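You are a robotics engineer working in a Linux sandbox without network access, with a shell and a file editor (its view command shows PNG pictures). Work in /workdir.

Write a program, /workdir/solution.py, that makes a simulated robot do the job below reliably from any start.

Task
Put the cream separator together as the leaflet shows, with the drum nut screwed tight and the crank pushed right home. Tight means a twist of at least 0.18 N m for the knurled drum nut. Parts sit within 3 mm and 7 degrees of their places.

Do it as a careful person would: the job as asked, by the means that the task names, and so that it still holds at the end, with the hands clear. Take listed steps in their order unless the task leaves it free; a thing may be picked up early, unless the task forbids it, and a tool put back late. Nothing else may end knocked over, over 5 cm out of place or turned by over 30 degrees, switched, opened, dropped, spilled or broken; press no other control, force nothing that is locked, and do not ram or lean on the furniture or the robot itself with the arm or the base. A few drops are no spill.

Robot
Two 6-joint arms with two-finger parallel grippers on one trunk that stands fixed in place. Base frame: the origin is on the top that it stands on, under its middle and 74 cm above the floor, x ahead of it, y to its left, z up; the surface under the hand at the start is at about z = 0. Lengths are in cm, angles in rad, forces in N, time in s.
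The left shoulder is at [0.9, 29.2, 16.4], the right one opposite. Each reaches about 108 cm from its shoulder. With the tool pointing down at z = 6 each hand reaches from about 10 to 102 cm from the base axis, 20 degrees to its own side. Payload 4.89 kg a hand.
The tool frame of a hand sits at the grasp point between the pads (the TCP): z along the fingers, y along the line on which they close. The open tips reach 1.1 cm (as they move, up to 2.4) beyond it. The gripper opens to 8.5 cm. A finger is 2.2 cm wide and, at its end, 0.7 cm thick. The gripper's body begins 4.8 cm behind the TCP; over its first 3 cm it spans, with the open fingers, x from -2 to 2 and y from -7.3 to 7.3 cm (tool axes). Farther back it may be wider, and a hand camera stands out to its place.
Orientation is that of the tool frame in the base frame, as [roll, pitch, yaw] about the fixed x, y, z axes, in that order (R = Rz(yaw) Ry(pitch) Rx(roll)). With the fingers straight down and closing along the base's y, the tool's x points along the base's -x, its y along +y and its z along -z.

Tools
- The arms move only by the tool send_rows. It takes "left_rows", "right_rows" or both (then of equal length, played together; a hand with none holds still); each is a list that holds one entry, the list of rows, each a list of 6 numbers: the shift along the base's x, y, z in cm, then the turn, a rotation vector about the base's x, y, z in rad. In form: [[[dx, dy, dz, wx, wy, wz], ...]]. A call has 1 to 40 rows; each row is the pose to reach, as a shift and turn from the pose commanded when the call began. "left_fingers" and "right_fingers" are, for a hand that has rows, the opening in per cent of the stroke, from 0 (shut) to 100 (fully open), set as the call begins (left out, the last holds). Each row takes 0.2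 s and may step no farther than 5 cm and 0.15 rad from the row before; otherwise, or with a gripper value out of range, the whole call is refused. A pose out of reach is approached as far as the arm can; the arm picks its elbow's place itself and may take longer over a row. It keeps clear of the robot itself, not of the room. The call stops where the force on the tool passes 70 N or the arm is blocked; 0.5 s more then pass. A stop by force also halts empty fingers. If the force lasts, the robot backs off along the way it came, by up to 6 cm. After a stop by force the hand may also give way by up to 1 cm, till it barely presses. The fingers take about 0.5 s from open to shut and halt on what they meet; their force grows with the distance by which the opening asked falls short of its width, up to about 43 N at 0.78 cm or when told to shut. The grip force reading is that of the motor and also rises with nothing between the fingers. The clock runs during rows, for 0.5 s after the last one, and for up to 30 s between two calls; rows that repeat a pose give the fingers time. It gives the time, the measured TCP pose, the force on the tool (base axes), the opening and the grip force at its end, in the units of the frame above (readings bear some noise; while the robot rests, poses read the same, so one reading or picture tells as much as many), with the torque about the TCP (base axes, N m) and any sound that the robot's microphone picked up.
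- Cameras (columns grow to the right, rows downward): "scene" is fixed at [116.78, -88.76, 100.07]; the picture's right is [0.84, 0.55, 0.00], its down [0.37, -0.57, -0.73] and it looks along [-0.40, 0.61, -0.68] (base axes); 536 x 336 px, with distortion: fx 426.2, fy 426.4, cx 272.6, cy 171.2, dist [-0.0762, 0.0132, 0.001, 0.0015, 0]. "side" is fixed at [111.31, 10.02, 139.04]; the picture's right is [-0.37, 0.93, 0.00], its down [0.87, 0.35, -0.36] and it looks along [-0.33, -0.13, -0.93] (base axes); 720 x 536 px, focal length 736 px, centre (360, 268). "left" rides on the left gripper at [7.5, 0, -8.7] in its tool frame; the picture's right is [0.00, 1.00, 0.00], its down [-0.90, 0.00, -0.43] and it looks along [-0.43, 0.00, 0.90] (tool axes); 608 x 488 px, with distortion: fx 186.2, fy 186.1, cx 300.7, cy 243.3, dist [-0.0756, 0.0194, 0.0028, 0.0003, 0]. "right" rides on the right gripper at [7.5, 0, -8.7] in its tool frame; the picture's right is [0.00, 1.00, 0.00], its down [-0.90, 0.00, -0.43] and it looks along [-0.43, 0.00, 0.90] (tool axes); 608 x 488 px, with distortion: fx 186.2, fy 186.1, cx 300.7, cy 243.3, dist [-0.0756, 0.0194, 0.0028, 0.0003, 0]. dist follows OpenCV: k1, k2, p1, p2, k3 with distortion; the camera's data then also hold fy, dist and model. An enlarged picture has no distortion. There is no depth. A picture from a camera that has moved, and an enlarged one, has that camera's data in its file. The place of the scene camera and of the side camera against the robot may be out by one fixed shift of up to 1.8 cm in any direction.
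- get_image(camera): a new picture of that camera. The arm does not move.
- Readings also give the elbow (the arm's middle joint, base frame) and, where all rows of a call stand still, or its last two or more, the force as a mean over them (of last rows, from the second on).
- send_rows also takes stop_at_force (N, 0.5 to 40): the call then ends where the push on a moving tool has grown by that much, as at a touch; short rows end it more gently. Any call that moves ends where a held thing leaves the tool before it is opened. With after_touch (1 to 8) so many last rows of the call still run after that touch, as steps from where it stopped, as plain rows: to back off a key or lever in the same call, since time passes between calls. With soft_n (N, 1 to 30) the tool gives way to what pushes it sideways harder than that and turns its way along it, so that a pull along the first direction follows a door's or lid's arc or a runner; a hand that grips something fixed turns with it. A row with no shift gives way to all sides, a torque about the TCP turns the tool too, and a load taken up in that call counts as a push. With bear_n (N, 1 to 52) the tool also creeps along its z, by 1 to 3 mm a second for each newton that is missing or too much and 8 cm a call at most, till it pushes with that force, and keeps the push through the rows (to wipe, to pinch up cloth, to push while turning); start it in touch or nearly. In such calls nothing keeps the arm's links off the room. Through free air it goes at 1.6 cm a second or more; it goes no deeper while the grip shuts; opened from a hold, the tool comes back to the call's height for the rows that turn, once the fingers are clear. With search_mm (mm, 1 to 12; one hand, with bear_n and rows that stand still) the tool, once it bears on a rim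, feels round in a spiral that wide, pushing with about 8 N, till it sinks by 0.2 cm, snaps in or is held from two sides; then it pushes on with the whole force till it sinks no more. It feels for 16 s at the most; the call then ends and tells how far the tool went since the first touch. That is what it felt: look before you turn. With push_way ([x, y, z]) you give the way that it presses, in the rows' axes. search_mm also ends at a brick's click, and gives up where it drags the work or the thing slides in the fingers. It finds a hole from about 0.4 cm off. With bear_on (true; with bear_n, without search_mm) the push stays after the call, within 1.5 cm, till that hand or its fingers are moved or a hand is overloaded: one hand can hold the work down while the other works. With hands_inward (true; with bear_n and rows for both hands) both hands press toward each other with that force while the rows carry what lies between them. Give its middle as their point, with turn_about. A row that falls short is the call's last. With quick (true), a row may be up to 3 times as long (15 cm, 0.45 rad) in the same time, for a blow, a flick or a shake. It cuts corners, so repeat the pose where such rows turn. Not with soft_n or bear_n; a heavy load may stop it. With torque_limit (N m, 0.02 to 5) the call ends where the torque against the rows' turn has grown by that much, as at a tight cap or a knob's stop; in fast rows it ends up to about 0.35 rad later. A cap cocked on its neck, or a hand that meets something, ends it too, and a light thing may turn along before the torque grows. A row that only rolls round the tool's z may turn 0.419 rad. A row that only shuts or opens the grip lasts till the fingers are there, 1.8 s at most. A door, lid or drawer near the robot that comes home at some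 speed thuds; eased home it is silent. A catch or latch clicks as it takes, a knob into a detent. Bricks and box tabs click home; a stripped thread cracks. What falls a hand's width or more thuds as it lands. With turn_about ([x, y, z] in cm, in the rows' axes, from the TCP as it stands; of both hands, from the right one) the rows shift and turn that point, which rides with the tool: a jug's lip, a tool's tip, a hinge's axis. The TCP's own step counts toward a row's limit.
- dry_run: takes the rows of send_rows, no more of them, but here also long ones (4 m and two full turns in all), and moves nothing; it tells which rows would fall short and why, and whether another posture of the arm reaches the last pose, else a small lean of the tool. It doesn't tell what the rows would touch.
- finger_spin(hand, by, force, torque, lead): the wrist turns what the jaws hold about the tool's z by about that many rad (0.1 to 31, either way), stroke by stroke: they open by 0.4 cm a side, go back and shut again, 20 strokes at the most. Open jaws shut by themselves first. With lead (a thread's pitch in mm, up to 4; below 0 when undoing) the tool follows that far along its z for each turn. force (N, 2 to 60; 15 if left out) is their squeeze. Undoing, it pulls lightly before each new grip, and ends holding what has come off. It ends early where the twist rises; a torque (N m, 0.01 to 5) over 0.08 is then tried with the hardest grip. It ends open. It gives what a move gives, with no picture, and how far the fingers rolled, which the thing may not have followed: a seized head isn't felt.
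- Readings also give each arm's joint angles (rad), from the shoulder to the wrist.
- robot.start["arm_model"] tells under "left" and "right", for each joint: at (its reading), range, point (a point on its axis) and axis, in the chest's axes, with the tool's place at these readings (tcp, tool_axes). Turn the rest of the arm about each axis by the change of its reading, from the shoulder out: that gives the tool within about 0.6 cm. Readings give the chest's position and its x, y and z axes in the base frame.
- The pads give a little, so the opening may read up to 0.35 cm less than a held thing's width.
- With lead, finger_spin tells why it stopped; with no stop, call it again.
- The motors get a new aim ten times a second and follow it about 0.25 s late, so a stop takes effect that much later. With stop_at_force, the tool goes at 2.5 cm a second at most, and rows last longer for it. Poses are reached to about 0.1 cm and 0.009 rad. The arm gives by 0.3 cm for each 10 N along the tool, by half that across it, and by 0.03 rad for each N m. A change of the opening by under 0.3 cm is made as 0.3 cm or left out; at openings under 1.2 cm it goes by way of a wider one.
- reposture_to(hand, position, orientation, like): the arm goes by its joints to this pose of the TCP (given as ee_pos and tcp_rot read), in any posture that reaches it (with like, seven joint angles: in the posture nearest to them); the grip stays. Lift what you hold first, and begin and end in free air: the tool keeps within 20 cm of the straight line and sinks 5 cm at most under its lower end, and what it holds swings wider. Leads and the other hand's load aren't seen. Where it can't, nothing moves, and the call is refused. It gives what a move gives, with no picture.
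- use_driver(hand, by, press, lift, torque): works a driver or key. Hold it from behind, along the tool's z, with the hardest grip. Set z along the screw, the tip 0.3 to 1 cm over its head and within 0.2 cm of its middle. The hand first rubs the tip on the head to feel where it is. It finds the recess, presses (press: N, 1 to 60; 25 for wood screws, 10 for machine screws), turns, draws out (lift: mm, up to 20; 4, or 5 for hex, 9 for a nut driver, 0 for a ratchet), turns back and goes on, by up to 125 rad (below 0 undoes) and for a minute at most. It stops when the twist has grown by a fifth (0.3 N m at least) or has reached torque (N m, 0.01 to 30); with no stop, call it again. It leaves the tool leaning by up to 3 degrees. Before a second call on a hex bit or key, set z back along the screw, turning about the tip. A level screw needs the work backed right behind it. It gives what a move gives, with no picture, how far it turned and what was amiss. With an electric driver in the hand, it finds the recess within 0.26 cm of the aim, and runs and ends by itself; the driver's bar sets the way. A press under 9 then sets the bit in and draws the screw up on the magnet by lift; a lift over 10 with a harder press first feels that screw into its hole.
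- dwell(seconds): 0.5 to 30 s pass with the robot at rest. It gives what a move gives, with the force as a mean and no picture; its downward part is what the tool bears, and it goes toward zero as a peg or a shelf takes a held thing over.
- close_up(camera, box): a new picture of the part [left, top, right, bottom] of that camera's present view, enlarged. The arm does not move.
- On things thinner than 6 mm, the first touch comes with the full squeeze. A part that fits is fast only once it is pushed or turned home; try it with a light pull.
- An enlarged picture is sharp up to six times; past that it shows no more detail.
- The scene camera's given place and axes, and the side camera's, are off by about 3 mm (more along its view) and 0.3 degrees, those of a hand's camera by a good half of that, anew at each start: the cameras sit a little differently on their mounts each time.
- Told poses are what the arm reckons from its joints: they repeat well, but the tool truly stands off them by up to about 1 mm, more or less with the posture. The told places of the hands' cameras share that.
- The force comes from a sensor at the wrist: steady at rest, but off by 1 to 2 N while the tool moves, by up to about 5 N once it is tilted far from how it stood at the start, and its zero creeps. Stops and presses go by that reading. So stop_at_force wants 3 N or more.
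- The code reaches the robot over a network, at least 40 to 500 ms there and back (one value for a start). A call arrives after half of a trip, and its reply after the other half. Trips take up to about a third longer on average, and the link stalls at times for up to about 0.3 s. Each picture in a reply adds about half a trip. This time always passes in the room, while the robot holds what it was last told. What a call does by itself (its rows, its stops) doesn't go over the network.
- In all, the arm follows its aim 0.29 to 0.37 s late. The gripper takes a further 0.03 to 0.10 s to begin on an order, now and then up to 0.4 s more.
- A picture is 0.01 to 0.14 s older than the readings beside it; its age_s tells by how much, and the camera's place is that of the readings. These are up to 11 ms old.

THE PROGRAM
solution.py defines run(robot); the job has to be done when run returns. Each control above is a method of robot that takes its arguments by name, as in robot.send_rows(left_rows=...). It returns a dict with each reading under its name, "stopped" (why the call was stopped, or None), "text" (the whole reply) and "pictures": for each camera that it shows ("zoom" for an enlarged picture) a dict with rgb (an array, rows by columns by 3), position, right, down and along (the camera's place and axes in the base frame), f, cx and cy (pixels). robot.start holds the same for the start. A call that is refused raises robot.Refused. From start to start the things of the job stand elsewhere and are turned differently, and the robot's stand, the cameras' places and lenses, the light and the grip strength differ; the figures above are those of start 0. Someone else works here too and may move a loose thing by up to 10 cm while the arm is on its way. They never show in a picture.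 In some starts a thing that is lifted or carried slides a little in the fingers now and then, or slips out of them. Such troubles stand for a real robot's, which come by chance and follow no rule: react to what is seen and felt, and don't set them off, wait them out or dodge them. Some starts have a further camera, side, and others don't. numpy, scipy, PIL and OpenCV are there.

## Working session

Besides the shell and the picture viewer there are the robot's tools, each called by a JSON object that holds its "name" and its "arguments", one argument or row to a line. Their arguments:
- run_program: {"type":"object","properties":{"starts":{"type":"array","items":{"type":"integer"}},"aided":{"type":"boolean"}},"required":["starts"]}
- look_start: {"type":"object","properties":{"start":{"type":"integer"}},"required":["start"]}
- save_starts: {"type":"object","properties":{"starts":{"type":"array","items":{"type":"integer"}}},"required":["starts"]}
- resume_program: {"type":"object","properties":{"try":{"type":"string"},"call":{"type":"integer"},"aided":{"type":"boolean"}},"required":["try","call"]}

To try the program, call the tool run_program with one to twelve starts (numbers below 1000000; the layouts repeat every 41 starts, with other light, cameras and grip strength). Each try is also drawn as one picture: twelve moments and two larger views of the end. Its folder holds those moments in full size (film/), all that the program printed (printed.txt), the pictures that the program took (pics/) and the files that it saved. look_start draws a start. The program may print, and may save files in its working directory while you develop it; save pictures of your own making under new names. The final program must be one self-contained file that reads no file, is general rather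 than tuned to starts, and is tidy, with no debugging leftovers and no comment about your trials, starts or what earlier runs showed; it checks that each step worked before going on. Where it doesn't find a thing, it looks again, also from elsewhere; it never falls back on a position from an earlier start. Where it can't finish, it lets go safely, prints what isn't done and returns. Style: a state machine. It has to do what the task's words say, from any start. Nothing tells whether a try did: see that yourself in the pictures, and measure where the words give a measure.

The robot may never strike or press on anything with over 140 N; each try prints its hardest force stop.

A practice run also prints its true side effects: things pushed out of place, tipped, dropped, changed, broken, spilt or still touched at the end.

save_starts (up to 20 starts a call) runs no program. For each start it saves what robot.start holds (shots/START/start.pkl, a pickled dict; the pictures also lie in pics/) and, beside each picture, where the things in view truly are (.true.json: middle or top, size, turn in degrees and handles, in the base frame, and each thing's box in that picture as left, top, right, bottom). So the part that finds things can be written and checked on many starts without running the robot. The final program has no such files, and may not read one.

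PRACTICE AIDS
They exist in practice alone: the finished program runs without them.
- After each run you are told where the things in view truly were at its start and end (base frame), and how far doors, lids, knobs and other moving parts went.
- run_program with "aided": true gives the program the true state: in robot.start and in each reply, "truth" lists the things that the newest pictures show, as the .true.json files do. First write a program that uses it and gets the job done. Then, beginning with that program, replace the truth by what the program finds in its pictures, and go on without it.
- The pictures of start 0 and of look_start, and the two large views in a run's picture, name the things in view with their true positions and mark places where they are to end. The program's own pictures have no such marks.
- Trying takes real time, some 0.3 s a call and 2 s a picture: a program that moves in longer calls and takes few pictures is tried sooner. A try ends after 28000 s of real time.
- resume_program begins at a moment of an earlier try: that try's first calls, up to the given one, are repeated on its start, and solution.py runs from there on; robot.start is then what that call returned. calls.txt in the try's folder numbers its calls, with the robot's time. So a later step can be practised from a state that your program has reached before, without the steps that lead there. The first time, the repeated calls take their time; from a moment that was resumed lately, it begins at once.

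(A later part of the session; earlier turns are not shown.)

```bash
cd /workdir/dev; cat z_dev.py t_plan.py t_why.py mk.sh ut.py t_det2.py; ls /workdir /workdir/runs 2>/dev/null | head -60
```

```text
# ---- development logging (not part of the final program)
import time, pickle
def r2(v,n=2): return np.round(np.asarray(v,float),n).tolist()
def ps(P): return '%s y%.0f t%.1f'%(r2(P.p),np.degrees(P.yaw),np.degrees(P.tilt))
NAMES={'stand':'separator stand','seal':'drum seal','distributor':'milk distributor','hood':'drum hood','float':'milk float','stopper':'milk stopper','crank':'separator crank'}
SHAPES={id(p.shape):p.name for p in PARTS+FIXTURES+[stand]}
DEV={'job':None,'n':0,'state':'','truth':[]}
_fit=fit_shape
def fit_shape(shape,pose,views,free,others=(),*a,**k):
    f=_fit(shape,pose,views,free,others,*a,**k)
    if not isinstance(views[0],TopView):
        name=SHAPES.get(id(shape),'machine'); m=f.pose(shape.middle)
        T=sorted([t for t in DEV['truth'] if t['name']==NAMES.get(name,name)],key=lambda t:np.linalg.norm(m-t['centre']))
        print('      fit %s s%.2f n%d d%s -> %s'%(name,f.support,f.count,r2(f.pose.p-pose.p),ps(f.pose)),('err %s t%s'%(r2(m-T[0]['centre']),T[0]['tilt']) if T else ''),'#%d'%DEV['n'])
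        v=views[-1]; im=v.rgb[:,:,::-1].copy(); pts,_=seen_edges(shape,f.pose,v,others)
        for u,w in v.project(f.pose(pts)):
            if abs(u)<5000 and abs(w)<5000: cv2.circle(im,(int(u*16),int(w*16)),14,(0,255,0),-1,cv2.LINE_AA,4)
        cv2.imwrite('o%03d_%s_%s.jpg'%(DEV['n'],DEV['state'],name.replace(' ','_')),im,[1,80]); DEV['n']+=1
    return f
_call=Link.call
def call(self,control,**a):
    r=_call(self,control,**a); DEV['calls']=DEV.get('calls',0)+1
    if r.get('truth'): DEV['truth']=r['truth']
    job=DEV['job']; h=job.hand
    opts={k:(r2(v) if not isinstance(v,str) else v) for k,v in a.items() if not k.endswith('_rows') and k not in('hand','push_way')}
    notes=[l[:230] for l in r['text'].split('\n') if not l.startswith(('clock','left_','right_','chest','stops so far','Nothing in')) and 'joints allow' not in l and 'changed by as much as was asked' not in l and l.strip()]
    if control!='close_up' and (notes or r['stopped'] or set(opts)-{'left_fingers','right_fingers'} or opts):
        print('    c%d %s %s -> %s w%.2f F%s T%s'%(DEV['calls'],control.replace('send_rows',''),str(opts).replace("'",''),r2(h.pose.p),h.opening,r2(h.force,1),r2(h.reading('torque'))),('load '+ps(h.load)) if h.held else '',' | '.join(notes))
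    return r
Link.call=call
def logged(name):
    f=getattr(Job,name)
    def g(self):
        DEV['job']=self; DEV['state']=name; t=time.process_time()
        print('%s %s %s t=%.0f c%d'%(name.upper(),STEPS[self.done].part.name if self.done<len(STEPS) else '',self.hand.side,self.link.last['clock'],DEV.get('calls',0)),flush=True)
        s=f(self)
        if name=='survey' and self.machine:
            for h in self.hands: print('   calib',h.side,r2(h.correction.p),r2(np.degrees(rotvec_of(h.correction.R))))
            print('   '+'; '.join('%s %s %.2f'%(t.part.name,ps(t.pose),t.support) for t in [self.machine]+self.fixtures+self.loose),'missing',[p.name for p in self.missing()])
            pickle.dump([(t.part.name,t.pose.p,t.pose.R,t.support) for t in [self.machine]+self.fixtures+self.loose],open('found.pkl','wb'))
        if name=='search': print('   '+'; '.join('%s %s %.2f'%(t.part.name,ps(t.pose),t.support) for t in self.loose if t.part is self.step.part),'missing',[p.name for p in self.missing()])
        if name in('choose','approach','carry') and self.plan: print('      plan',self.hand.side,'cost %.2f lean %.0f'%(self.plan.cost,np.degrees(lean_of(self.plan.tool))),r2(self.plan.tool.p),'j',r2(self.plan.joints,1),'cpu %.1f'%(time.process_time()-t))
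        return s
    setattr(Job,name,g)
for s_ in State:
    if s_ is not State.END: logged(s_.name.lower())
# offline planning test on surveyed layouts
import os; os.environ['OMP_NUM_THREADS']='1'; os.environ['OPENBLAS_NUM_THREADS']='1'
import sys; sys.path.insert(0,'/workdir/dev')
from ut import *
globals().update(G:=lib('a_geom.py','b_parts.py','b_table.py','c_vis.py','f_find.py','d_arm.py','e_hand.py','g_plan.py','h_job.py'))
import pickle,time
from multiprocessing import Pool
class Fake:
    class Refused(Exception): pass
    def __init__(s,n): s.start=pickle.load(open(f'/workdir/shots/{n%41}/start.pkl','rb'))
def put(h,P,j=None):
    j=h.arm.solve(P,j); L=h.link.last=dict(h.link.last)
    L[h.side+'_ee_pos']=P.p; L[h.side+'_tcp_rot']=Rotation.from_matrix(P.R).as_euler('xyz'); L[h.side+'_joint angles']=np.insert(j,2,0)
def make(n,f=None):
    J=Job(Fake(n)); PB={p.name:p for p in PARTS+FIXTURES+[stand]}
    th=[Thing(PB[nm],Pose(p,R),s) for nm,p,R,s in pickle.load(open(f or f'/workdir/surveys/{n}_found.pkl','rb'))]
    J.fixtures=[t for t in th if t.part in FIXTURES]; J.machine=[t for t in th if t.part is stand][0]; J.loose=[t for t in th if t.part in PARTS]
    for t in J.fixtures+[J.machine]: t.pose.p[2]=0
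    if not f: J.fixtures+=[Thing(pedestal,t.pose) for t in J.fixtures if t.part is tray]
    J.bench=np.vstack([t.pose(t.shape.hull)[:,:2] for t in th if t.part is not leaflet])
    for h in J.hands: put(h,J.parking(h))
    sp=J.space()
    for t in J.loose:
        lv=min((0,.8,1.7),key=lambda z:abs(z-t.pose.p[2]))
        if t.pose.tilt<.07: t.pose=Pose([*t.pose.p[:2],lv],swing(t.pose.axis,Z)@t.pose.R)
        else: t.pose=t.pose.shifted(-Z*sp.headroom(t.points))
    def travel(goal,opening=None,joints=None):
        legs=plan_route(J.space(),goal,opening or 0.,joints)
        if legs is None: J.log.append('NOROUTE'); 
        put(J.hand,goal,joints); return True
    J.travel=travel; J.log=[]
    return J
def job(n):
    J=make(n); out=[]; T0=time.time()
    while J.done<len(STEPS):
        t0=time.time(); J.log=[]; st=J.choose(); name=J.step.part.name[:7]
        if st is State.APPROACH:
            h,p,t=J.hand,J.plan,J.target; J.stand_off(p,t,3.5); J.loose.remove(t)
            h.held,h.hold=t,p.tool.inv()@t.pose; put(h,p.tool.shifted(Z*2.5),p.joints); h.link.last[h.side+'_gripper_width']=p.grip.width
            st=J.carry(); q=J.plan
            s='%s:%s%.1f/%.0f'%(name,h.side[0],p.cost,np.degrees(lean_of(p.tool)))+('>%.0f'%np.degrees(lean_of(q.tool)) if st is State.AIM else '>DOWN')
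            if st is State.SET_DOWN:
                sp=J.space(); t.pose=h.load; q=plan_set_down(sp,p.grip,h.hold,t.part,free_spots(sp,t,J.bench),h.joints)
                if q:
                    J.travel(q.tool.shifted(Z*2),joints=q.joints); t.pose=q.tool@h.hold; s+='%.0f/t%.0f'%(np.degrees(lean_of(q.tool)),np.degrees(t.pose.tilt))
                    if t.part.period==0: t.pose=Pose(t.pose.p*[1,1,0],swing(t.pose.axis,Z)@t.pose.R)
                    else: t.pose=t.pose.shifted(-Z*.15)
                    J.loose.append(t); J.tries+=1
                    if J.tries<4: h.held=None; out.append(s+''.join(J.log)); continue
            h.held=None
        else: s=name+':NONE'
        if time.time()-t0>3: s+='(%.0fs)'%(time.time()-t0)
        if J.log or 'NONE' in s or 'DOWN' in s or '(' in s or (name!='seal' and (p.cost>1.5 or lean_of(p.tool)>.5)) or J.tries: out.append(s+''.join(J.log))
        J.machine.shape=J.machine.shape.joined(J.step.part.shape,J.step.seat); J.done+=1; J.tries=0
    print(n,'%.0fs'%(time.time()-T0),' '.join(out),flush=True)
if __name__=='__main__':
    ns=[int(a) for a in sys.argv[1:]] or [0,3,7,12,13,20,21,25,28,31,34,38]
    Pool(2).map(job,ns,1)
from t_plan import *
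import collections
def why_seat(sp,grip,hold,step,M):
    seat=M@step.seat.shifted(step.way*step.drop); leave=M.R@step.way*(step.travel-step.drop); o=[]
    for yaw in np.arange(0,FULL-.01,step.part.period or np.pi/8):
        tool=seat@Pose(R=turn(Z*yaw))@hold.inv()
        if lean_of(tool)>STEEPEST: o.append('steep'); continue
        if sp.headroom(tool(gripper(grip.open).hull))<.05: o.append('floor'); continue
        j=sp.arm.solve(tool)
        if j is None: o.append('ik'); continue
        if sp.posture(tool,leave+3*Z,step.sweep) is None: o.append('arm' if sp.arm_room(j)<=.5 else 'lift'); continue
        room=min(sp.gripper_room(tool.shifted(leave*s+.3*unit(leave)),grip.open) for s in (0,.3,.6,1))
        o.append('room' if room<=.08 else 'OK')
    return 'OK' if 'OK' in o else '/'.join(sorted(set(o)))
def why(J,thing,hand):
    sp=J.space(hand,thing); pose=thing.pose; C=collections.Counter()
    if thing.part.period == 0 and pose.tilt > 0.05: pose = pose @ Pose(R=turn(Z * heading(np.cross(pose.R.T @ Z, Z))))
    for grip in thing.part.grips:
        for cost,local in grip.holds:
            tool=pose@local
            if not(lean_of(tool) < STEEPEST - 0.25 and abs(tool.R[2, 1]) < 0.45): continue
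            if min(sp.headroom(tool(gripper(w).hull)) for w in (grip.open, grip.width)) < 0.04: C['floor']+=1; continue
            if min(gripper(grip.open).distance(tool.shifted(Z * dz), thing.points).min() for dz in (0, 1, 2.5)) < 0.03: C['own']+=1; continue
            if sp.gripper_room(tool,grip.open)<.12: C['room']+=1; continue
            p=sp.posture(tool,8*Z)
            if p is None: j=hand.arm.solve(tool); C['ik' if j is None else 'arm%.0f'%sp.arm_room(j)]+=1; continue
            C['seat:'+why_seat(sp,grip,tool.inv()@pose,J.step,J.machine.pose)]+=1
    print(' ',thing.part.name,np.round(thing.middle),'ax',np.round(thing.pose.axis,1),hand.side,dict(C))
def at(n,part,f=None):
    J=make(n,f); k=[s.part for s in STEPS].index(part); J.done=k
    for s in STEPS[:k]:
        J.machine.shape=J.machine.shape.joined(s.part.shape,s.seat); J.loose.remove([t for t in J.loose if t.part is s.part][0])
    print(n,'stand',np.round(J.machine.pose.p),np.round(np.degrees(J.machine.pose.yaw)),'leaflet',np.round([t.pose.p for t in J.fixtures if t.part is leaflet][0]))
    for h in J.hands: why(J,[t for t in J.loose if t.part is part][0],h)
    return J
if __name__=='__main__':
    for a in sys.argv[1:]:
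        n,p=a.split(':'); at(int(n),G[p])
#!/bin/bash
# ./mk.sh [extra dev files]; no extras = the final program
cd /workdir/dev; cat a_geom.py b_parts.py b_table.py c_vis.py f_find.py d_arm.py e_hand.py g_plan.py h_job.py "$@" > /workdir/solution.py
python3 -m pyflakes /workdir/solution.py 2>/dev/null | head; python3 -c "import ast;ast.parse(open('/workdir/solution.py').read())"
import json,glob,cv2,numpy as np,sys,os
def load(path):
    d=json.load(open(path.replace('.png','.json')))
    for k in ('position','right','down','along','dist'):
        if k in d: d[k]=np.array(d[k],float)
    d['rgb']=cv2.imread(path)[:,:,::-1].copy(); return d
def montage(ims,cols,size=None):
    if size: ims=[cv2.resize(i,size,interpolation=cv2.INTER_AREA) for i in ims]
    H=max(i.shape[0] for i in ims); W=max(i.shape[1] for i in ims)
    rows=(len(ims)+cols-1)//cols
    o=np.zeros((rows*H,cols*W,3),np.uint8)
    for k,i in enumerate(ims):
        if i.ndim==2: i=cv2.cvtColor(i,cv2.COLOR_GRAY2BGR)
        o[k//cols*H:k//cols*H+i.shape[0],k%cols*W:k%cols*W+i.shape[1]]=i
    return o
if __name__=='__main__':
    out=sys.argv[1]; cols=int(sys.argv[2]); sc=float(sys.argv[3]); ims=[]
    for f in sys.argv[4:]:
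        i=cv2.imread(f); i=cv2.resize(i,None,fx=sc,fy=sc,interpolation=cv2.INTER_AREA if sc<1 else cv2.INTER_CUBIC)
        cv2.putText(i,os.path.basename(f)[:-4],(3,14),0,0.45,(0,255,255),1); ims.append(i)
    cv2.imwrite(out,montage(ims,cols))
def ray(p,u,v):
    d=p['along']+p['right']*(u-p['cx'])/p['f']+p['down']*(v-p['cy'])/p['f']; return d/np.linalg.norm(d)
def tri(*a):
    A=np.zeros((3,3)); b=np.zeros(3)
    for p,u,v in a:
        d=ray(p,u,v); M=np.eye(3)-np.outer(d,d); A+=M; b+=M@p['position']
    return np.linalg.solve(A,b)
def onz(p,u,v,z):
    d=ray(p,u,v); return p['position']+d*(z-p['position'][2])/d[2]
def lib(*files):
    ns={}
    exec(compile('\n'.join(open('/workdir/dev/'+f).read() for f in files),'/workdir/dev/_all.py','exec'),ns)
    open('/workdir/dev/_all.py','w').write('\n'.join(open('/workdir/dev/'+f).read() for f in files))
    return ns
def overlay(view,items,others=(),up=1,col=(0,255,0),step=None):
    im=cv2.resize(view.rgb[:,:,::-1],None,fx=up,fy=up,interpolation=cv2.INTER_CUBIC)
    for shape,pose in items:
        pts,_=shape.edges(pose,view.eye,step or max(6/view.scale(pose(shape.middle)),0.12),[o for o in others if o[0] is not shape])
        for u,v in view.project(pose(pts)):
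            if abs(u)<5000 and abs(v)<5000: cv2.circle(im,(int(((u+.5)*up-.5)*16),int(((v+.5)*up-.5)*16)),16,col,-1,cv2.LINE_AA,4)
    return im
from t_det import *
from multiprocessing import Pool
def job(n):
    A,C,B,D=sv(n); T=truth(n); t0=time.time(); out=[]
    FR=((False,.25),(True,.2))
    th=find([leaflet],[([B,D],((20,-15),(48,25)))],(),FR)
    th+=find([tray],[([A,B],((25,-50),(55,-10)))],th,FR)+find([mat],[([C,D],((35,15),(70,55)))],th,FR)
    th+=find([stand],[([B,D],((30,-20),(75,35)))],th)
    want=[p for p in PARTS for _ in range(p.count)]
    th+=find(want,[([A,B],((16,-60),(82,3))),([C,D],((16,-3),(82,58)))],th)
    for t in th:
        if t.part in want: want.remove(t.part)
        colour_fits(t.part,t.pose,[A,B] if t.pose.p[1]<0 else [C,D]); t.col=colour_fits.last
    bad=['%s err %.1f s %.2f'%(t.part.name,err(t,T),t.support) for t in th if err(t,T)>.7]
    print(n,'%.0fs'%(time.time()-t0),'missing',[p.name for p in want],'bad',bad,flush=True)
    im=[overlay(v,[(t.shape,t.pose) for t in th],step=.3) for v in (A,C,B,D)]
    cv2.imwrite(f'/workdir/surveys/{n}.jpg',montage(im,2))
    pickle.dump([(t.part.name,t.pose.p,t.pose.R,t.support) for t in th],open(f'/workdir/surveys/{n}_found.pkl','wb'))
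    return [(t.part.name,t.support,*t.col,np.degrees(t.pose.tilt),*t.pose.p) for t in th]
if __name__=='__main__':
    ns=[int(a) for a in sys.argv[1:]] or sorted(int(os.path.basename(f)[:-4]) for f in glob.glob('/workdir/surveys/*.pkl') if 'found' not in f)
    R=sum(Pool(2).map(job,ns,1),[])
    np.set_printoptions(suppress=True,linewidth=200)
    for p in FIXTURES+[stand]+PARTS:
        a=np.array([r[1:] for r in R if r[0]==p.name]); print('%-14s'%p.name,len(a),np.round(a.min(0),2),np.round(a.max(0),2))
/workdir:
dev
pics
runs
shots
solution.py
start0
surveys

/workdir/runs:
003_start0
004_start0
005_start0
006_start0
007_start0
008_start0
009_start0
009_start13
009_start23
010_start0
011_start13
012_start0
013_start0
014_start0
015_start0
016_start0
017_start0
018_start0
019_start0
020_start0
021_start0
022_start0
022_start20
023_start12
023_start13
023_start21
023_start25
023_start28
023_start3
023_start31
023_start34
023_start38
023_start7
```

```bash
cd /workdir/dev; ./mk.sh z_dev.py; wc -l ../solution.py; (python3 t_det2.py 13 | head -3)
```

```text
1835 ../solution.py
13 35s missing [] bad []
tray           1 [  0.47   0.1    0.03   0.75   0.    34.28 -25.3    0.15] [  0.47   0.1    0.03   0.75   0.    34.28 -25.3    0.15]
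mat            1 [ 0.41 -0.01 -0.05  0.57  0.   50.66 39.68  0.02] [ 0.41 -0.01 -0.05  0.57  0.   50.66 39.68  0.02]Traceback (most recent call last):
  File "/workdir/dev/t_det2.py", line 25, in <module>
    a=np.array([r[1:] for r in R if r[0]==p.name]); print('%-14s'%p.name,len(a),np.round(a.min(0),2),np.round(a.max(0),2))
                                                                                         ~~~~~^^^
    return umr_minimum(a, axis, None, out, keepdims, initial, where)
ValueError: zero-size array to reduction operation minimum which has no identity
```

{"name": "run_program", "arguments": {
  "starts": [0],
  "aided": true
}}

```text
start 0: the program ran to its end; ended at 1311 s after 423 calls; force stops 0; side effects: none; picture: runs/024_start0/film.png
truly, at the start (base frame, cm): separator stand middle [50.5, 7.9, 5.2], turned -86.0 degrees; drum bottom middle [29.4, -34.7, 4.9], turned 5.0 degrees; drum seal middle [39.4, -30.2, 1.9], turned 90.0 degrees; milk distributor middle [39.4, -21.8, 3.1], turned 90.0 degrees; cone disc middle [69.4, -41.7, 1.3], turned -25.0 degrees; cone disc middle [64.6, -30.2, 2.5], turned 90.0 degrees; cone disc middle [64.6, -21.8, 2.5], turned 90.0 degrees; cone disc middle [63.3, -3.6, 0.8], turned 178.0 degrees; cone disc middle [60.8, -42.4, 1.6], turned 70.0 degrees; cone disc middle [56.2, -30.2, 2.5], turned 90.0 degrees; cone disc middle [56.2, -21.8, 2.5], turned 90.0 degrees; brass cone middle [66.8, 5.6, 1.1], turned 143.0 degrees; drum hood middle [39.4, -13.4, 4.0], turned 90.0 degrees; milk float middle [47.5, -27.5, 1.8], turned -82.0 degrees; milk stopper middle [47.8, -21.8, 4.6], turned 90.0 degrees; separator crank middle [47.9, -13.5, 1.8], turned 90.0 degrees
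truly, at the end (base frame, cm): separator stand middle [50.5, 7.9, 5.2], turned -86.0 degrees; drum bottom middle [50.4, 10.2, 10.7], turned 5.0 degrees; drum seal middle [50.3, 10.2, 7.8], turned 148.0 degrees; milk distributor middle [50.4, 10.3, 10.3], turned -148.0 degrees; cone disc middle [66.1, 16.9, 0.8], turned 35.0 degrees; cone disc middle [50.5, 10.2, 10.9], turned -133.0 degrees; cone disc middle [50.5, 10.2, 9.9], turned -153.0 degrees; cone disc middle [50.4, 10.3, 8.9], turned -60.0 degrees; cone disc middle [50.5, 10.3, 11.4], turned -154.0 degrees; cone disc middle [50.5, 10.2, 10.4], turned -133.0 degrees; cone disc middle [50.4, 10.3, 9.4], turned -148.0 degrees; brass cone middle [66.8, 5.6, 1.1], turned 143.0 degrees; drum hood middle [38.8, -13.1, 4.0], turned 89.0 degrees; milk float middle [46.6, -27.4, 1.8], turned -83.0 degrees; milk stopper middle [47.0, -21.7, 4.6], turned 89.0 degrees; separator crank middle [47.3, -13.4, 1.8], turned 89.0 degrees
.66] w2.55 F[-0.2, -0.0, 9.2] T[0.08, 0.25, -0.02] load [50.8, 10.29, 11.05] y48 t0.2 the left tool went since the first touch: [0.27, 0.04, 0.0]
    c404  {stop_at_force: 6.0} -> [50.66, 10.3, 14.66] w2.55 F[-0.7, -0.1, 2.7] T[0.04, 0.08, -0.01] load [50.76, 10.32, 11.06] y49 t0.2 
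cone disc: it doesn't go on
AIM cone disc left t=1241 c405
      fit cone disc s0.67 n269 d[0.0, -0.0, 0.0] -> [50.8, 10.29, 16.36] y49 t0.4 err [0.19, 0.1, -0.04] t0 #117
      fit machine s0.41 n838 d[0.03, -0.0, -0.01] -> [50.58, 10.33, 0.06] y-86 t0.0  #118
INSERT cone disc left t=1241 c407
    c408  {stop_at_force: 4.0} -> [50.53, 10.27, 14.65] w2.55 F[0.6, -0.3, 1.9] T[0.03, 0.06, -0.02] load [50.62, 10.3, 11.05] y49 t0.2 
    c409  {bear_n: 8.0, search_mm: 3.0} -> [50.67, 10.48, 14.65] w2.55 F[-0.6, -0.2, 9.2] T[0.01, 0.22, -0.04] load [50.73, 10.5, 11.05] y49 t0.3 the left tool went since the first touch: [0.14, 0.22, 0.02]
    c410  {stop_at_force: 6.0} -> [50.67, 10.47, 14.67] w2.55 F[-0.3, -0.7, 3.1] T[-0.01, 0.13, -0.03] load [50.75, 10.51, 11.07] y50 t0.1 
cone disc: it doesn't go on
AIM cone disc left t=1268 c411
      fit cone disc s0.67 n269 d[-0.02, -0.01, 0.02] -> [50.81, 10.62, 16.38] y50 t0.2 err [0.1, 0.12, -0.01] t0 #119
      fit machine s0.42 n860 d[-0.03, 0.01, 0.0] -> [50.56, 10.34, 0.07] y-86 t0.0  #120
INSERT cone disc left t=1268 c413
    c414  {stop_at_force: 4.0} -> [50.49, 10.27, 14.65] w2.55 F[0.1, 0.2, 2.7] T[-0.03, 0.01, -0.01] load [50.57, 10.3, 11.07] y50 t0.2 
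    c415  {bear_n: 8.0, search_mm: 3.0} -> [50.57, 10.5, 14.65] w2.55 F[-0.4, -0.1, 9.2] T[0.02, 0.11, -0.02] load [50.63, 10.52, 11.07] y50 t0.3 the left tool went since the first touch: [0.07, 0.24, 0.01]
    c416  {stop_at_force: 6.0} -> [50.65, 10.47, 14.67] w2.55 F[-0.6, -1.7, 3.5] T[-0.02, 0.16, -0.02] load [50.73, 10.5, 11.09] y51 t0.2 
cone disc: it doesn't go on
SET_DOWN cone disc left t=1296 c417
      fit cone disc s0.68 n267 d[0.03, -0.02, 0.04] -> [66.34, 16.99, 2.22] y60 t0.3 err [0.14, 0.1, 0.02] t1 #121
    c420  {stop_at_force: 3.0} -> [66.21, 16.94, 3.59] w2.55 F[0.3, -0.3, 1.9] T[0.04, 0.06, -0.01] load [66.29, 17.01, 0.05] y60 t0.3 
    c421  {left_fingers: 42.35} -> [66.22, 16.94, 3.58] w3.57 F[0.5, -0.3, 1.7] T[0.05, 0.08, -0.01] load [66.3, 17.01, 0.04] y60 t0.3 
cone disc: put down to be taken anew
FINISH cone disc left t=1306 c422
Not put on: cone disc, cone disc, brass cone, hood, drum nut, steel spout, cream spout, float chamber, float, tank, stopper, crank
```

```bash
cd /workdir/runs/024_start0; wc printed.txt; head -150 printed.txt | cut -c1-210
```

```text
  571  8276 51758 printed.txt
SURVEY drum bottom right t=0 c0
    c2  {right_fingers: 100.0} -> [56.98, -31.98, 42.0] w8.50 F[-0.8, -0.4, -0.2] T[0.04, -0.11, -0.01]  
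    c7  {right_fingers: 100.0} -> [53.08, -9.04, 42.0] w8.50 F[-0.1, -0.3, 0.0] T[0.03, -0.03, 0.01]  
    c13  {left_fingers: 100.0} -> [57.03, 31.95, 42.03] w8.50 F[0.1, -0.1, 0.0] T[0.02, 0.04, 0.0]  
    c18  {left_fingers: 100.0} -> [52.97, 9.01, 42.0] w8.50 F[0.2, -0.2, 0.3] T[0.04, 0.05, -0.01]  
    c23  {left_fingers: 100.0} -> [50.63, 10.37, 26.98] w8.50 F[0.3, -0.2, 0.4] T[0.03, 0.05, 0.0]  
    c25  {left_fingers: 100.0} -> [50.51, 10.44, 14.98] w8.50 F[0.2, -0.4, 1.0] T[0.07, 0.03, 0.01]  
    c27  {left_fingers: 100.0} -> [50.68, 10.35, 14.98] w8.50 F[-0.3, -0.2, 0.5] T[0.03, -0.03, 0.0]  
    c29  {left_fingers: 100.0} -> [50.56, 10.43, 27.0] w8.50 F[0.2, -0.1, 0.7] T[0.02, 0.03, -0.01]  
    c31  {left_fingers: 100.0} -> [50.61, 10.38, 27.03] w8.50 F[0.0, 0.1, 0.2] T[-0.01, 0.0, -0.01]  
    c33  {left_fingers: 100.0} -> [50.62, 10.43, 14.91] w8.50 F[0.3, -0.9, 0.5] T[0.13, 0.05, 0.0]  
    c36  {right_fingers: 100.0} -> [50.58, 10.32, 26.98] w8.50 F[0.2, -0.3, 0.0] T[0.05, 0.01, 0.02]  
    c38  {right_fingers: 100.0} -> [50.51, 10.32, 14.94] w8.50 F[0.0, 0.2, 0.3] T[-0.03, 0.01, 0.02]  
    c40  {right_fingers: 100.0} -> [50.6, 10.32, 15.04] w8.50 F[0.0, 0.0, 0.2] T[-0.01, -0.01, 0.01]  
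    c42  {right_fingers: 100.0} -> [50.59, 10.35, 27.0] w8.50 F[-0.2, -0.3, -0.8] T[0.03, -0.03, 0.01]  
    c44  {right_fingers: 100.0} -> [50.54, 10.3, 26.98] w8.50 F[-0.2, -0.1, -0.2] T[0.02, -0.01, 0.01]  
    c46  {right_fingers: 100.0} -> [50.59, 10.34, 15.02] w8.50 F[-0.1, -0.1, 0.2] T[0.01, -0.02, 0.01]  
   calib right [-0.04, 0.03, -0.01] [0.25, -0.04, -0.01]
   calib left [0.07, 0.02, -0.16] [0.15, -0.06, -0.04]
   stand [50.36, 10.15, -0.01] y-86 t0.0 0.42; leaflet [33.67, 4.53, 0.0] y-4 t0.0 0.66; mat [52.61, 33.81, 0.05] y2 t0.0 0.48; tray [39.4, -30.18, 0.06] y0 t0.0 0.47; pedestal [39.4, -30.18, 0.06] y0 t0.0 1.00
CHOOSE drum bottom right t=83 c47
      plan right cost 1.36 lean 0 [29.42, -34.74, 9.15] j [-0.3, -0.6, 2.7, 2.0, 1.6, -1.3] cpu 2.2
APPROACH drum bottom right t=83 c47
    c48  {right_fingers: 25.88} -> [29.42, -34.73, 15.62] w2.20 F[0.0, -0.1, 0.3] T[0.02, 0.01, 0.02]  
      fit drum bottom s0.61 n381 d[0.01, 0.02, 0.02] -> [29.41, -34.71, -0.04] y0 t0.2 err [0.0, -0.02, -0.04] t0 #0
      fit drum bottom s0.60 n380 d[-0.01, 0.0, -0.01] -> [29.4, -34.72, -0.01] y0 t0.0 err [0.0, -0.02, -0.01] t0 #1
      plan right cost 1.36 lean 0 [29.4, -34.72, 9.21] j [-0.3, -0.6, 2.7, 2.0, 1.6, -1.3] cpu 2.3
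GRIP drum bottom right t=117 c49
    c50  {right_fingers: 25.88} -> [29.38, -34.81, 13.21] w2.20 F[-0.3, -0.1, 0.3] T[0.02, -0.03, 0.01]  
    c51  {stop_at_force: 4.0} -> [29.46, -34.68, 9.17] w2.20 F[-0.3, 0.2, 0.2] T[-0.02, -0.04, 0.02]  
    c52  {right_fingers: 0.0} -> [29.46, -34.68, 9.18] w1.15 F[-0.0, -0.0, 0.1] T[-0.03, -0.03, 0.02]  
CARRY drum bottom right t=128 c53
      plan right cost 0.27 lean 0 [50.37, 10.22, 14.98] j [0.7, 0.5, 1.4, 1.9, 1.6, -1.2] cpu 0.3
AIM drum bottom right t=135 c54
      fit drum bottom s0.49 n316 d[0.05, 0.01, -0.0] -> [50.41, 10.2, 8.12] y49 t0.7 err [-0.04, -0.03, -0.08] t0 #2
      fit drum bottom s0.33 n308 d[-0.06, 0.27, 0.46] -> [50.3, 10.45, 7.99] y49 t5.8 err [0.05, -0.22, -0.24] t0 #3
      fit drum bottom s0.11 n344 d[0.03, -0.01, 0.1] -> [50.86, 8.81, 8.37] y49 t7.7 err [0.2, -0.78, 0.13] t0 #4
      fit drum bottom s0.34 n319 d[0.44, -1.08, -0.15] -> [50.33, 10.47, 8.11] y49 t6.8 err [0.03, -0.3, -0.12] t0 #5
      fit drum bottom s0.32 n309 d[-0.07, 0.28, 0.98] -> [50.29, 10.47, 7.9] y49 t5.6 err [0.03, -0.18, -0.32] t0 #6
      fit drum bottom s0.11 n275 d[0.13, -0.33, 0.32] -> [51.48, 6.96, 8.47] y47 t23.8 err [0.41, -1.38, -0.15] t0 #7
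      fit drum bottom s0.07 n255 d[0.24, -0.1, -0.02] -> [49.59, 12.99, 8.11] y47 t19.8 err [-0.36, 1.19, -0.38] t0 #8
      fit stand s0.41 n484 d[0.0, -0.0, 0.01] -> [50.36, 10.15, 0.01] y-86 t0.0 err [0.01, 0.01, 0.05] t0 #9
INSERT drum bottom right t=135 c56
    c57  {stop_at_force: 4.0} -> [50.42, 10.23, 16.08] w1.15 F[-0.1, -0.1, 0.4] T[0.01, -0.04, 0.01] load [50.38, 10.14, 6.89] y49 t0.2 
    c58  {bear_n: 5.0, torque_limit: 0.1} -> [50.43, 10.24, 16.07] w1.15 F[-0.1, 0.0, 2.9] T[-0.05, 0.0, 0.02] load [50.36, 10.15, 6.88] y31 t0.3 
    c59  {bear_n: 5.0, torque_limit: 0.1} -> [50.48, 10.2, 16.0] w1.15 F[0.1, -0.8, 3.0] T[-0.04, -0.03, 0.0] load [50.37, 10.14, 6.81] y12 t0.2 
    c60  {bear_n: 5.0, torque_limit: 0.1} -> [50.45, 10.2, 15.28] w1.15 F[0.3, -0.3, 0.6] T[-0.04, 0.0, 0.11] load [50.34, 10.14, 6.09] y-6 t0.4 
    c62  {bear_n: 8.0} -> [50.44, 10.21, 14.97] w1.15 F[-1.1, -1.1, 5.7] T[-0.05, 0.06, 0.01] load [50.32, 10.18, 5.78] y-3 t0.2 
RELEASE drum bottom right t=149 c62
    c63  {right_fingers: 25.88} -> [50.44, 10.21, 14.96] w2.20 F[0.1, -0.1, 0.6] T[-0.01, 0.0, 0.01] load [50.32, 10.18, 5.77] y-3 t0.2 
CHECK drum bottom right t=154 c64
      fit drum bottom s0.58 n380 d[-0.01, 0.05, -0.04] -> [50.36, 10.2, 5.77] y-86 t0.1 err [-0.05, 0.01, -0.03] t0 #10
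CHOOSE seal right t=154 c65
      plan right cost 2.48 lean 45 [41.03, -32.78, 4.19] j [0.0, 0.4, 1.9, 1.6, 1.7, -0.2] cpu 3.5
APPROACH seal right t=154 c65
    c66  {right_fingers: 10.0} -> [41.04, -32.8, 8.18] w0.80 F[-1.1, 0.7, -1.6] T[-0.11, 0.04, 0.16]  
      fit seal s0.76 n100 d[-0.06, 0.02, -0.07] -> [39.33, -30.22, 1.61] y0 t0.8 err [-0.07, -0.02, -0.09] t0 #11
      fit seal s0.71 n100 d[0.01, 0.01, -0.01] -> [39.35, -30.22, 1.69] y0 t0.0 err [-0.05, -0.02, -0.01] t0 #12
      fit pedestal s0.38 n46 d[-0.5, 0.02, 0.0] -> [38.9, -30.16, 0.06] y0 t0.0  #13
      plan right cost 2.45 lean 45 [40.99, -32.73, 4.23] j [0.0, 0.4, 1.9, 1.6, 1.8, -0.2] cpu 3.9
LOOSEN seal right t=162 c67
    c68  {right_fingers: 82.35} -> [39.41, -30.21, 4.64] w7.03 F[0.1, -0.2, 0.3] T[0.04, 0.0, 0.01]  
    c69  {stop_at_force: 4.0} -> [39.32, -30.22, 3.54] w7.03 F[0.2, -0.2, 0.4] T[0.04, 0.04, 0.0]  
    c70  {right_fingers: 69.41} -> [39.32, -30.22, 3.54] w6.09 F[0.3, 0.0, 0.6] T[0.01, 0.06, 0.01]  
    c72  {right_fingers: 82.35} -> [39.38, -30.46, 3.55] w7.03 F[0.2, 0.1, 0.5] T[-0.03, 0.01, 0.0]  
APPROACH seal right t=178 c73
    c74  {right_fingers: 10.0} -> [40.96, -32.7, 8.12] w0.91 F[-1.2, 0.6, -2.0] T[-0.09, 0.05, 0.16]  
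      fit seal s0.58 n109 d[-0.02, 0.04, -0.02] -> [39.4, -30.47, 1.67] y-0 t6.2 err [-0.08, 0.04, -0.03] t16 #14
      fit seal s0.69 n210 d[-0.01, -0.04, -0.03] -> [39.39, -30.51, 1.63] y-0 t14.7 err [-0.1, -0.06, -0.07] t16 #15
      plan right cost 2.11 lean 30 [42.14, -29.71, 4.33] j [0.3, 0.2, 2.4, 2.5, 2.1, -1.5] cpu 2.2
GRIP seal right t=185 c77
    c78  {right_fingers: 10.0} -> [42.12, -29.68, 6.49] w0.91 F[1.9, 0.6, -0.6] T[-0.08, 0.23, -0.15]  
    c79  {stop_at_force: 4.0} -> [42.23, -29.75, 4.75] w0.91 F[1.6, 0.4, 0.0] T[-0.04, 0.19, -0.13]  
seal: the fingers missed it
CHOOSE seal right t=194 c80
      plan right cost 2.24 lean 30 [42.14, -29.71, 4.33] j [0.3, 0.2, 2.4, 2.5, 2.1, 1.7] cpu 2.2
APPROACH seal right t=194 c80
    c81  {right_fingers: 10.0} -> [42.16, -29.69, 8.8] w0.91 F[1.7, 0.1, -0.6] T[0.01, 0.19, -0.13]  
    c82  {right_fingers: 10.0} -> [42.15, -29.69, 8.9] w0.91 F[1.3, 0.3, -0.4] T[0.0, 0.15, -0.1]  
      fit seal s0.72 n176 d[-0.02, -0.08, -0.02] -> [39.37, -30.59, 1.62] y-0 t16.4 err [-0.12, -0.15, -0.09] t16 #16
      fit seal s0.65 n371 d[0.02, 0.08, 0.08] -> [39.39, -30.51, 1.7] y-0 t16.6 err [-0.1, -0.07, -0.01] t16 #17
      plan right cost 2.14 lean 28 [42.13, -29.74, 4.4] j [0.3, 0.2, 2.4, 2.5, 2.1, 1.6] cpu 2.1
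GRIP seal right t=207 c85
    c86  {right_fingers: 10.0} -> [42.07, -29.71, 6.63] w0.91 F[1.5, 0.5, -0.7] T[-0.06, 0.18, -0.11]  
    c87  {stop_at_force: 4.0} -> [42.22, -29.76, 4.75] w0.91 F[1.4, 0.4, 0.3] T[-0.01, 0.18, -0.11]  
seal: the fingers missed it
CHOOSE seal right t=217 c88
      plan right cost 2.54 lean 31 [37.12, -29.58, 4.77] j [0.2, 0.2, 2.3, 2.0, 2.0, 2.1] cpu 2.8
APPROACH seal right t=217 c88
    c89  {right_fingers: 10.0} -> [37.14, -29.58, 9.24] w0.91 F[0.5, 0.4, -1.1] T[-0.05, 0.1, 0.0]  
      fit seal s0.73 n175 d[-0.02, -0.09, -0.11] -> [39.37, -30.61, 1.59] y-0 t16.4 err [-0.12, -0.06, -0.02] t16 #18
      fit seal s0.53 n370 d[0.02, 0.02, 0.06] -> [39.4, -30.58, 1.65] y-0 t16.4 err [-0.09, -0.04, 0.04] t16 #19
      plan right cost 2.58 lean 32 [37.12, -29.65, 4.72] j [0.3, 0.2, 2.3, 2.0, 2.0, 2.1] cpu 2.8
LOOSEN seal right t=226 c92
    c93  {right_fingers: 82.35} -> [39.58, -31.35, 4.58] w7.00 F[-0.4, 0.0, 0.2] T[-0.03, -0.04, 0.03]  
    c94  {stop_at_force: 4.0} -> [39.5, -31.16, 3.54] w7.00 F[-0.8, 0.0, 0.6] T[-0.05, -0.12, -0.01]  
    c95  {right_fingers: 69.41} -> [39.55, -31.16, 3.49] w6.05 F[0.6, 0.1, 1.5] T[-0.04, -0.15, -0.02]  
    c97  {right_fingers: 82.35} -> [38.69, -30.97, 3.55] w7.00 F[-0.2, -0.2, 0.0] T[0.01, -0.07, 0.01]  
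APPROACH seal right t=242 c98
    c99  {right_fingers: 10.0} -> [37.14, -29.63, 9.23] w0.84 F[0.6, 0.2, -0.8] T[-0.01, 0.11, 0.0]  
      fit seal s0.76 n167 d[0.03, -0.22, -0.21] -> [38.62, -30.57, 1.56] y-0 t16.1 err [-0.07, -0.12, -0.04] t16 #20
      fit seal s0.59 n334 d[0.02, 0.02, 0.05] -> [38.64, -30.55, 1.62] y-0 t16.2 err [-0.05, -0.1, 0.01] t16 #21
      plan right cost 2.73 lean 35 [36.87, -29.08, 4.8] j [0.2, 0.2, 2.2, 1.8, 1.9, 2.3] cpu 3.8
LOOSEN seal right t=250 c102
    c103  {right_fingers: 82.35} -> [38.92, -31.41, 4.52] w7.03 F[-1.0, -0.1, 0.6] T[-0.04, -0.15, 0.01]  
    c104  {stop_at_force: 4.0} -> [38.74, -31.1, 3.42] w7.03 F[-0.7, -0.2, 0.8] T[-0.03, -0.11, 0.02]  
    c105  {right_fingers: 69.41} -> [38.78, -31.1, 3.45] w6.05 F[1.1, -0.1, 1.4] T[-0.03, -0.18, -0.03]  
    c107  {right_fingers: 82.35} -> [38.65, -31.01, 3.49] w7.00 F[-0.9, -0.1, 0.7] T[-0.02, -0.16, -0.01]  
APPROACH seal right t=267 c108
    c109  {right_fingers: 10.0} -> [36.86, -29.1, 9.19] w0.80 F[0.2, 0.0, -1.0] T[-0.01, 0.1, 0.04]  
      fit seal s0.76 n162 d[0.01, -0.16, -0.11] -> [38.52, -30.64, 1.54] y-0 t15.9 err [-0.06, -0.09, -0.07] t16 #22
      fit seal s0.60 n325 d[0.03, 0.04, 0.07] -> [38.56, -30.6, 1.6] y-0 t16.1 err [-0.03, -0.05, -0.01] t16 #23
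      plan right cost 2.71 lean 35 [36.75, -29.16, 4.78] j [0.2, 0.2, 2.2, 1.8, 1.9, 2.3] cpu 3.5
GRIP seal right t=275 c112
    c113  {right_fingers: 10.0} -> [36.7, -29.16, 6.7] w0.80 F[0.4, 0.2, -1.6] T[-0.07, 0.13, 0.01]  
    c114  {stop_at_force: 4.0} -> [36.79, -29.12, 4.84] w0.80 F[0.2, 0.3, -0.3] T[-0.05, 0.11, 0.03]  
    c115  {right_fingers: 0.0} -> [36.79, -29.12, 4.84] w0.45 F[0.4, 0.3, -1.0] T[-0.07, 0.13, 0.05]  
CARRY seal right t=288 c116
      plan right cost 0.57 lean 45 [47.34, 10.11, 10.59] j [0.9, 0.8, 1.1, 1.4, 2.2, 2.3] cpu 0.3
AIM seal right t=294 c117
      fit seal s0.72 n182 d[-0.09, -0.11, -0.01] -> [50.26, 9.99, 16.73] y49 t0.6 err [-0.04, -0.21, -0.07] t1 #24
      fit machine s0.43 n787 d[-0.01, -0.06, -0.05] -> [50.36, 10.09, -0.05] y-86 t0.0  #25
INSERT seal right t=294 c119
    c120  {stop_at_force: 4.0} -> [47.45, 10.21, 10.48] w0.45 F[2.0, 0.2, 2.0] T[-0.1, 0.18, -0.26] load [50.37, 10.12, 7.87] y49 t0.2 
RELEASE seal right t=302 c120
    c121  {right_fingers: 10.0} -> [47.45, 10.24, 10.48] w0.80 F[2.1, 0.6, 2.3] T[-0.12, 0.16, -0.28] load [50.36, 10.16, 7.86] y49 t0.3 
CHECK seal right t=306 c122
      fit seal s0.76 n172 d[-0.02, 0.05, 0.04] -> [50.34, 10.14, 7.6] y-86 t0.1 err [-0.06, -0.16, -0.0] t0 #26
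CHOOSE distributor right t=306 c123
      plan right cost 0.26 lean 0 [39.39, -21.86, 6.1] j [0.2, -0.0, 2.4, 2.4, 1.6, 2.0] cpu 0.4
APPROACH distributor right t=306 c123
    c124  {right_fingers: 31.76} -> [39.36, -21.9, 11.18] w2.69 F[0.3, 0.2, 0.3] T[-0.02, 0.05, 0.02]  
      fit distributor s0.58 n243 d[-0.71, 0.42, 0.08] -> [38.67, -21.41, 0.77] y0 t2.4 err [0.04, -0.0, -0.04] t0 #27
      fit distributor s0.63 n279 d[-0.06, -0.18, -0.0] -> [38.61, -21.58, 0.8] y0 t0.0 err [0.02, -0.08, -0.0] t0 #28
      plan right cost 0.24 lean 0 [38.61, -21.58, 6.21] j [0.2, -0.0, 2.4, 2.4, 1.6, 2.6] cpu 0.5
GRIP distributor right t=311 c125
    c126  {right_fingers: 31.76} -> [38.61, -21.59, 8.77] w2.69 F[-0.1, -0.2, 0.2] T[0.02, -0.02, 0.02]  
    c127  {stop_at_force: 4.0} -> [38.63, -21.61, 6.2] w2.69 F[0.0, 0.0, 0.4] T[0.0, 0.0, 0.02]  
    c128  {right_fingers: 0.0} -> [38.63, -21.61, 6.2] w1.68 F[-0.1, -0.2, 0.6] T[0.03, 0.02, 0.01]  
CARRY distributor right t=320 c129
      plan right cost 0.19 lean 0 [50.39, 10.07, 13.36] j [0.7, 0.5, 1.5, 2.0, 1.6, 2.6] cpu 0.4
AIM distributor right t=326 c130
      fit distributor s0.57 n279 d[-0.0, -0.07, -0.04] -> [50.3, 10.1, 16.67] y26 t0.2 err [0.0, -0.11, -0.03] t0 #29
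      fit machine s0.44 n793 d[-0.04, 0.09, -0.02] -> [50.32, 10.18, -0.06] y-86 t0.0  #30
INSERT distributor right t=326 c132
    c133  {stop_at_force: 4.0} -> [50.41, 10.17, 13.38] w1.68 F[-0.1, 0.2, 0.9] T[-0.02, -0.02, 0.04] load [50.38, 10.12, 7.94] y26 t0.2 
RELEASE distributor right t=334 c133
    c134  {right_fingers: 31.76} -> [50.41, 10.17, 13.38] w2.69 F[-0.1, -0.0, 0.4] T[0.03, 0.0, 0.04] load [50.39, 10.11, 7.94] y26 t0.3 
CHECK distributor right t=338 c135
      fit distributor s0.53 n276 d[0.08, -0.02, 0.01] -> [50.4, 10.16, 7.95] y-86 t0.1 err [-0.0, -0.04, -0.05] t0 #31
```

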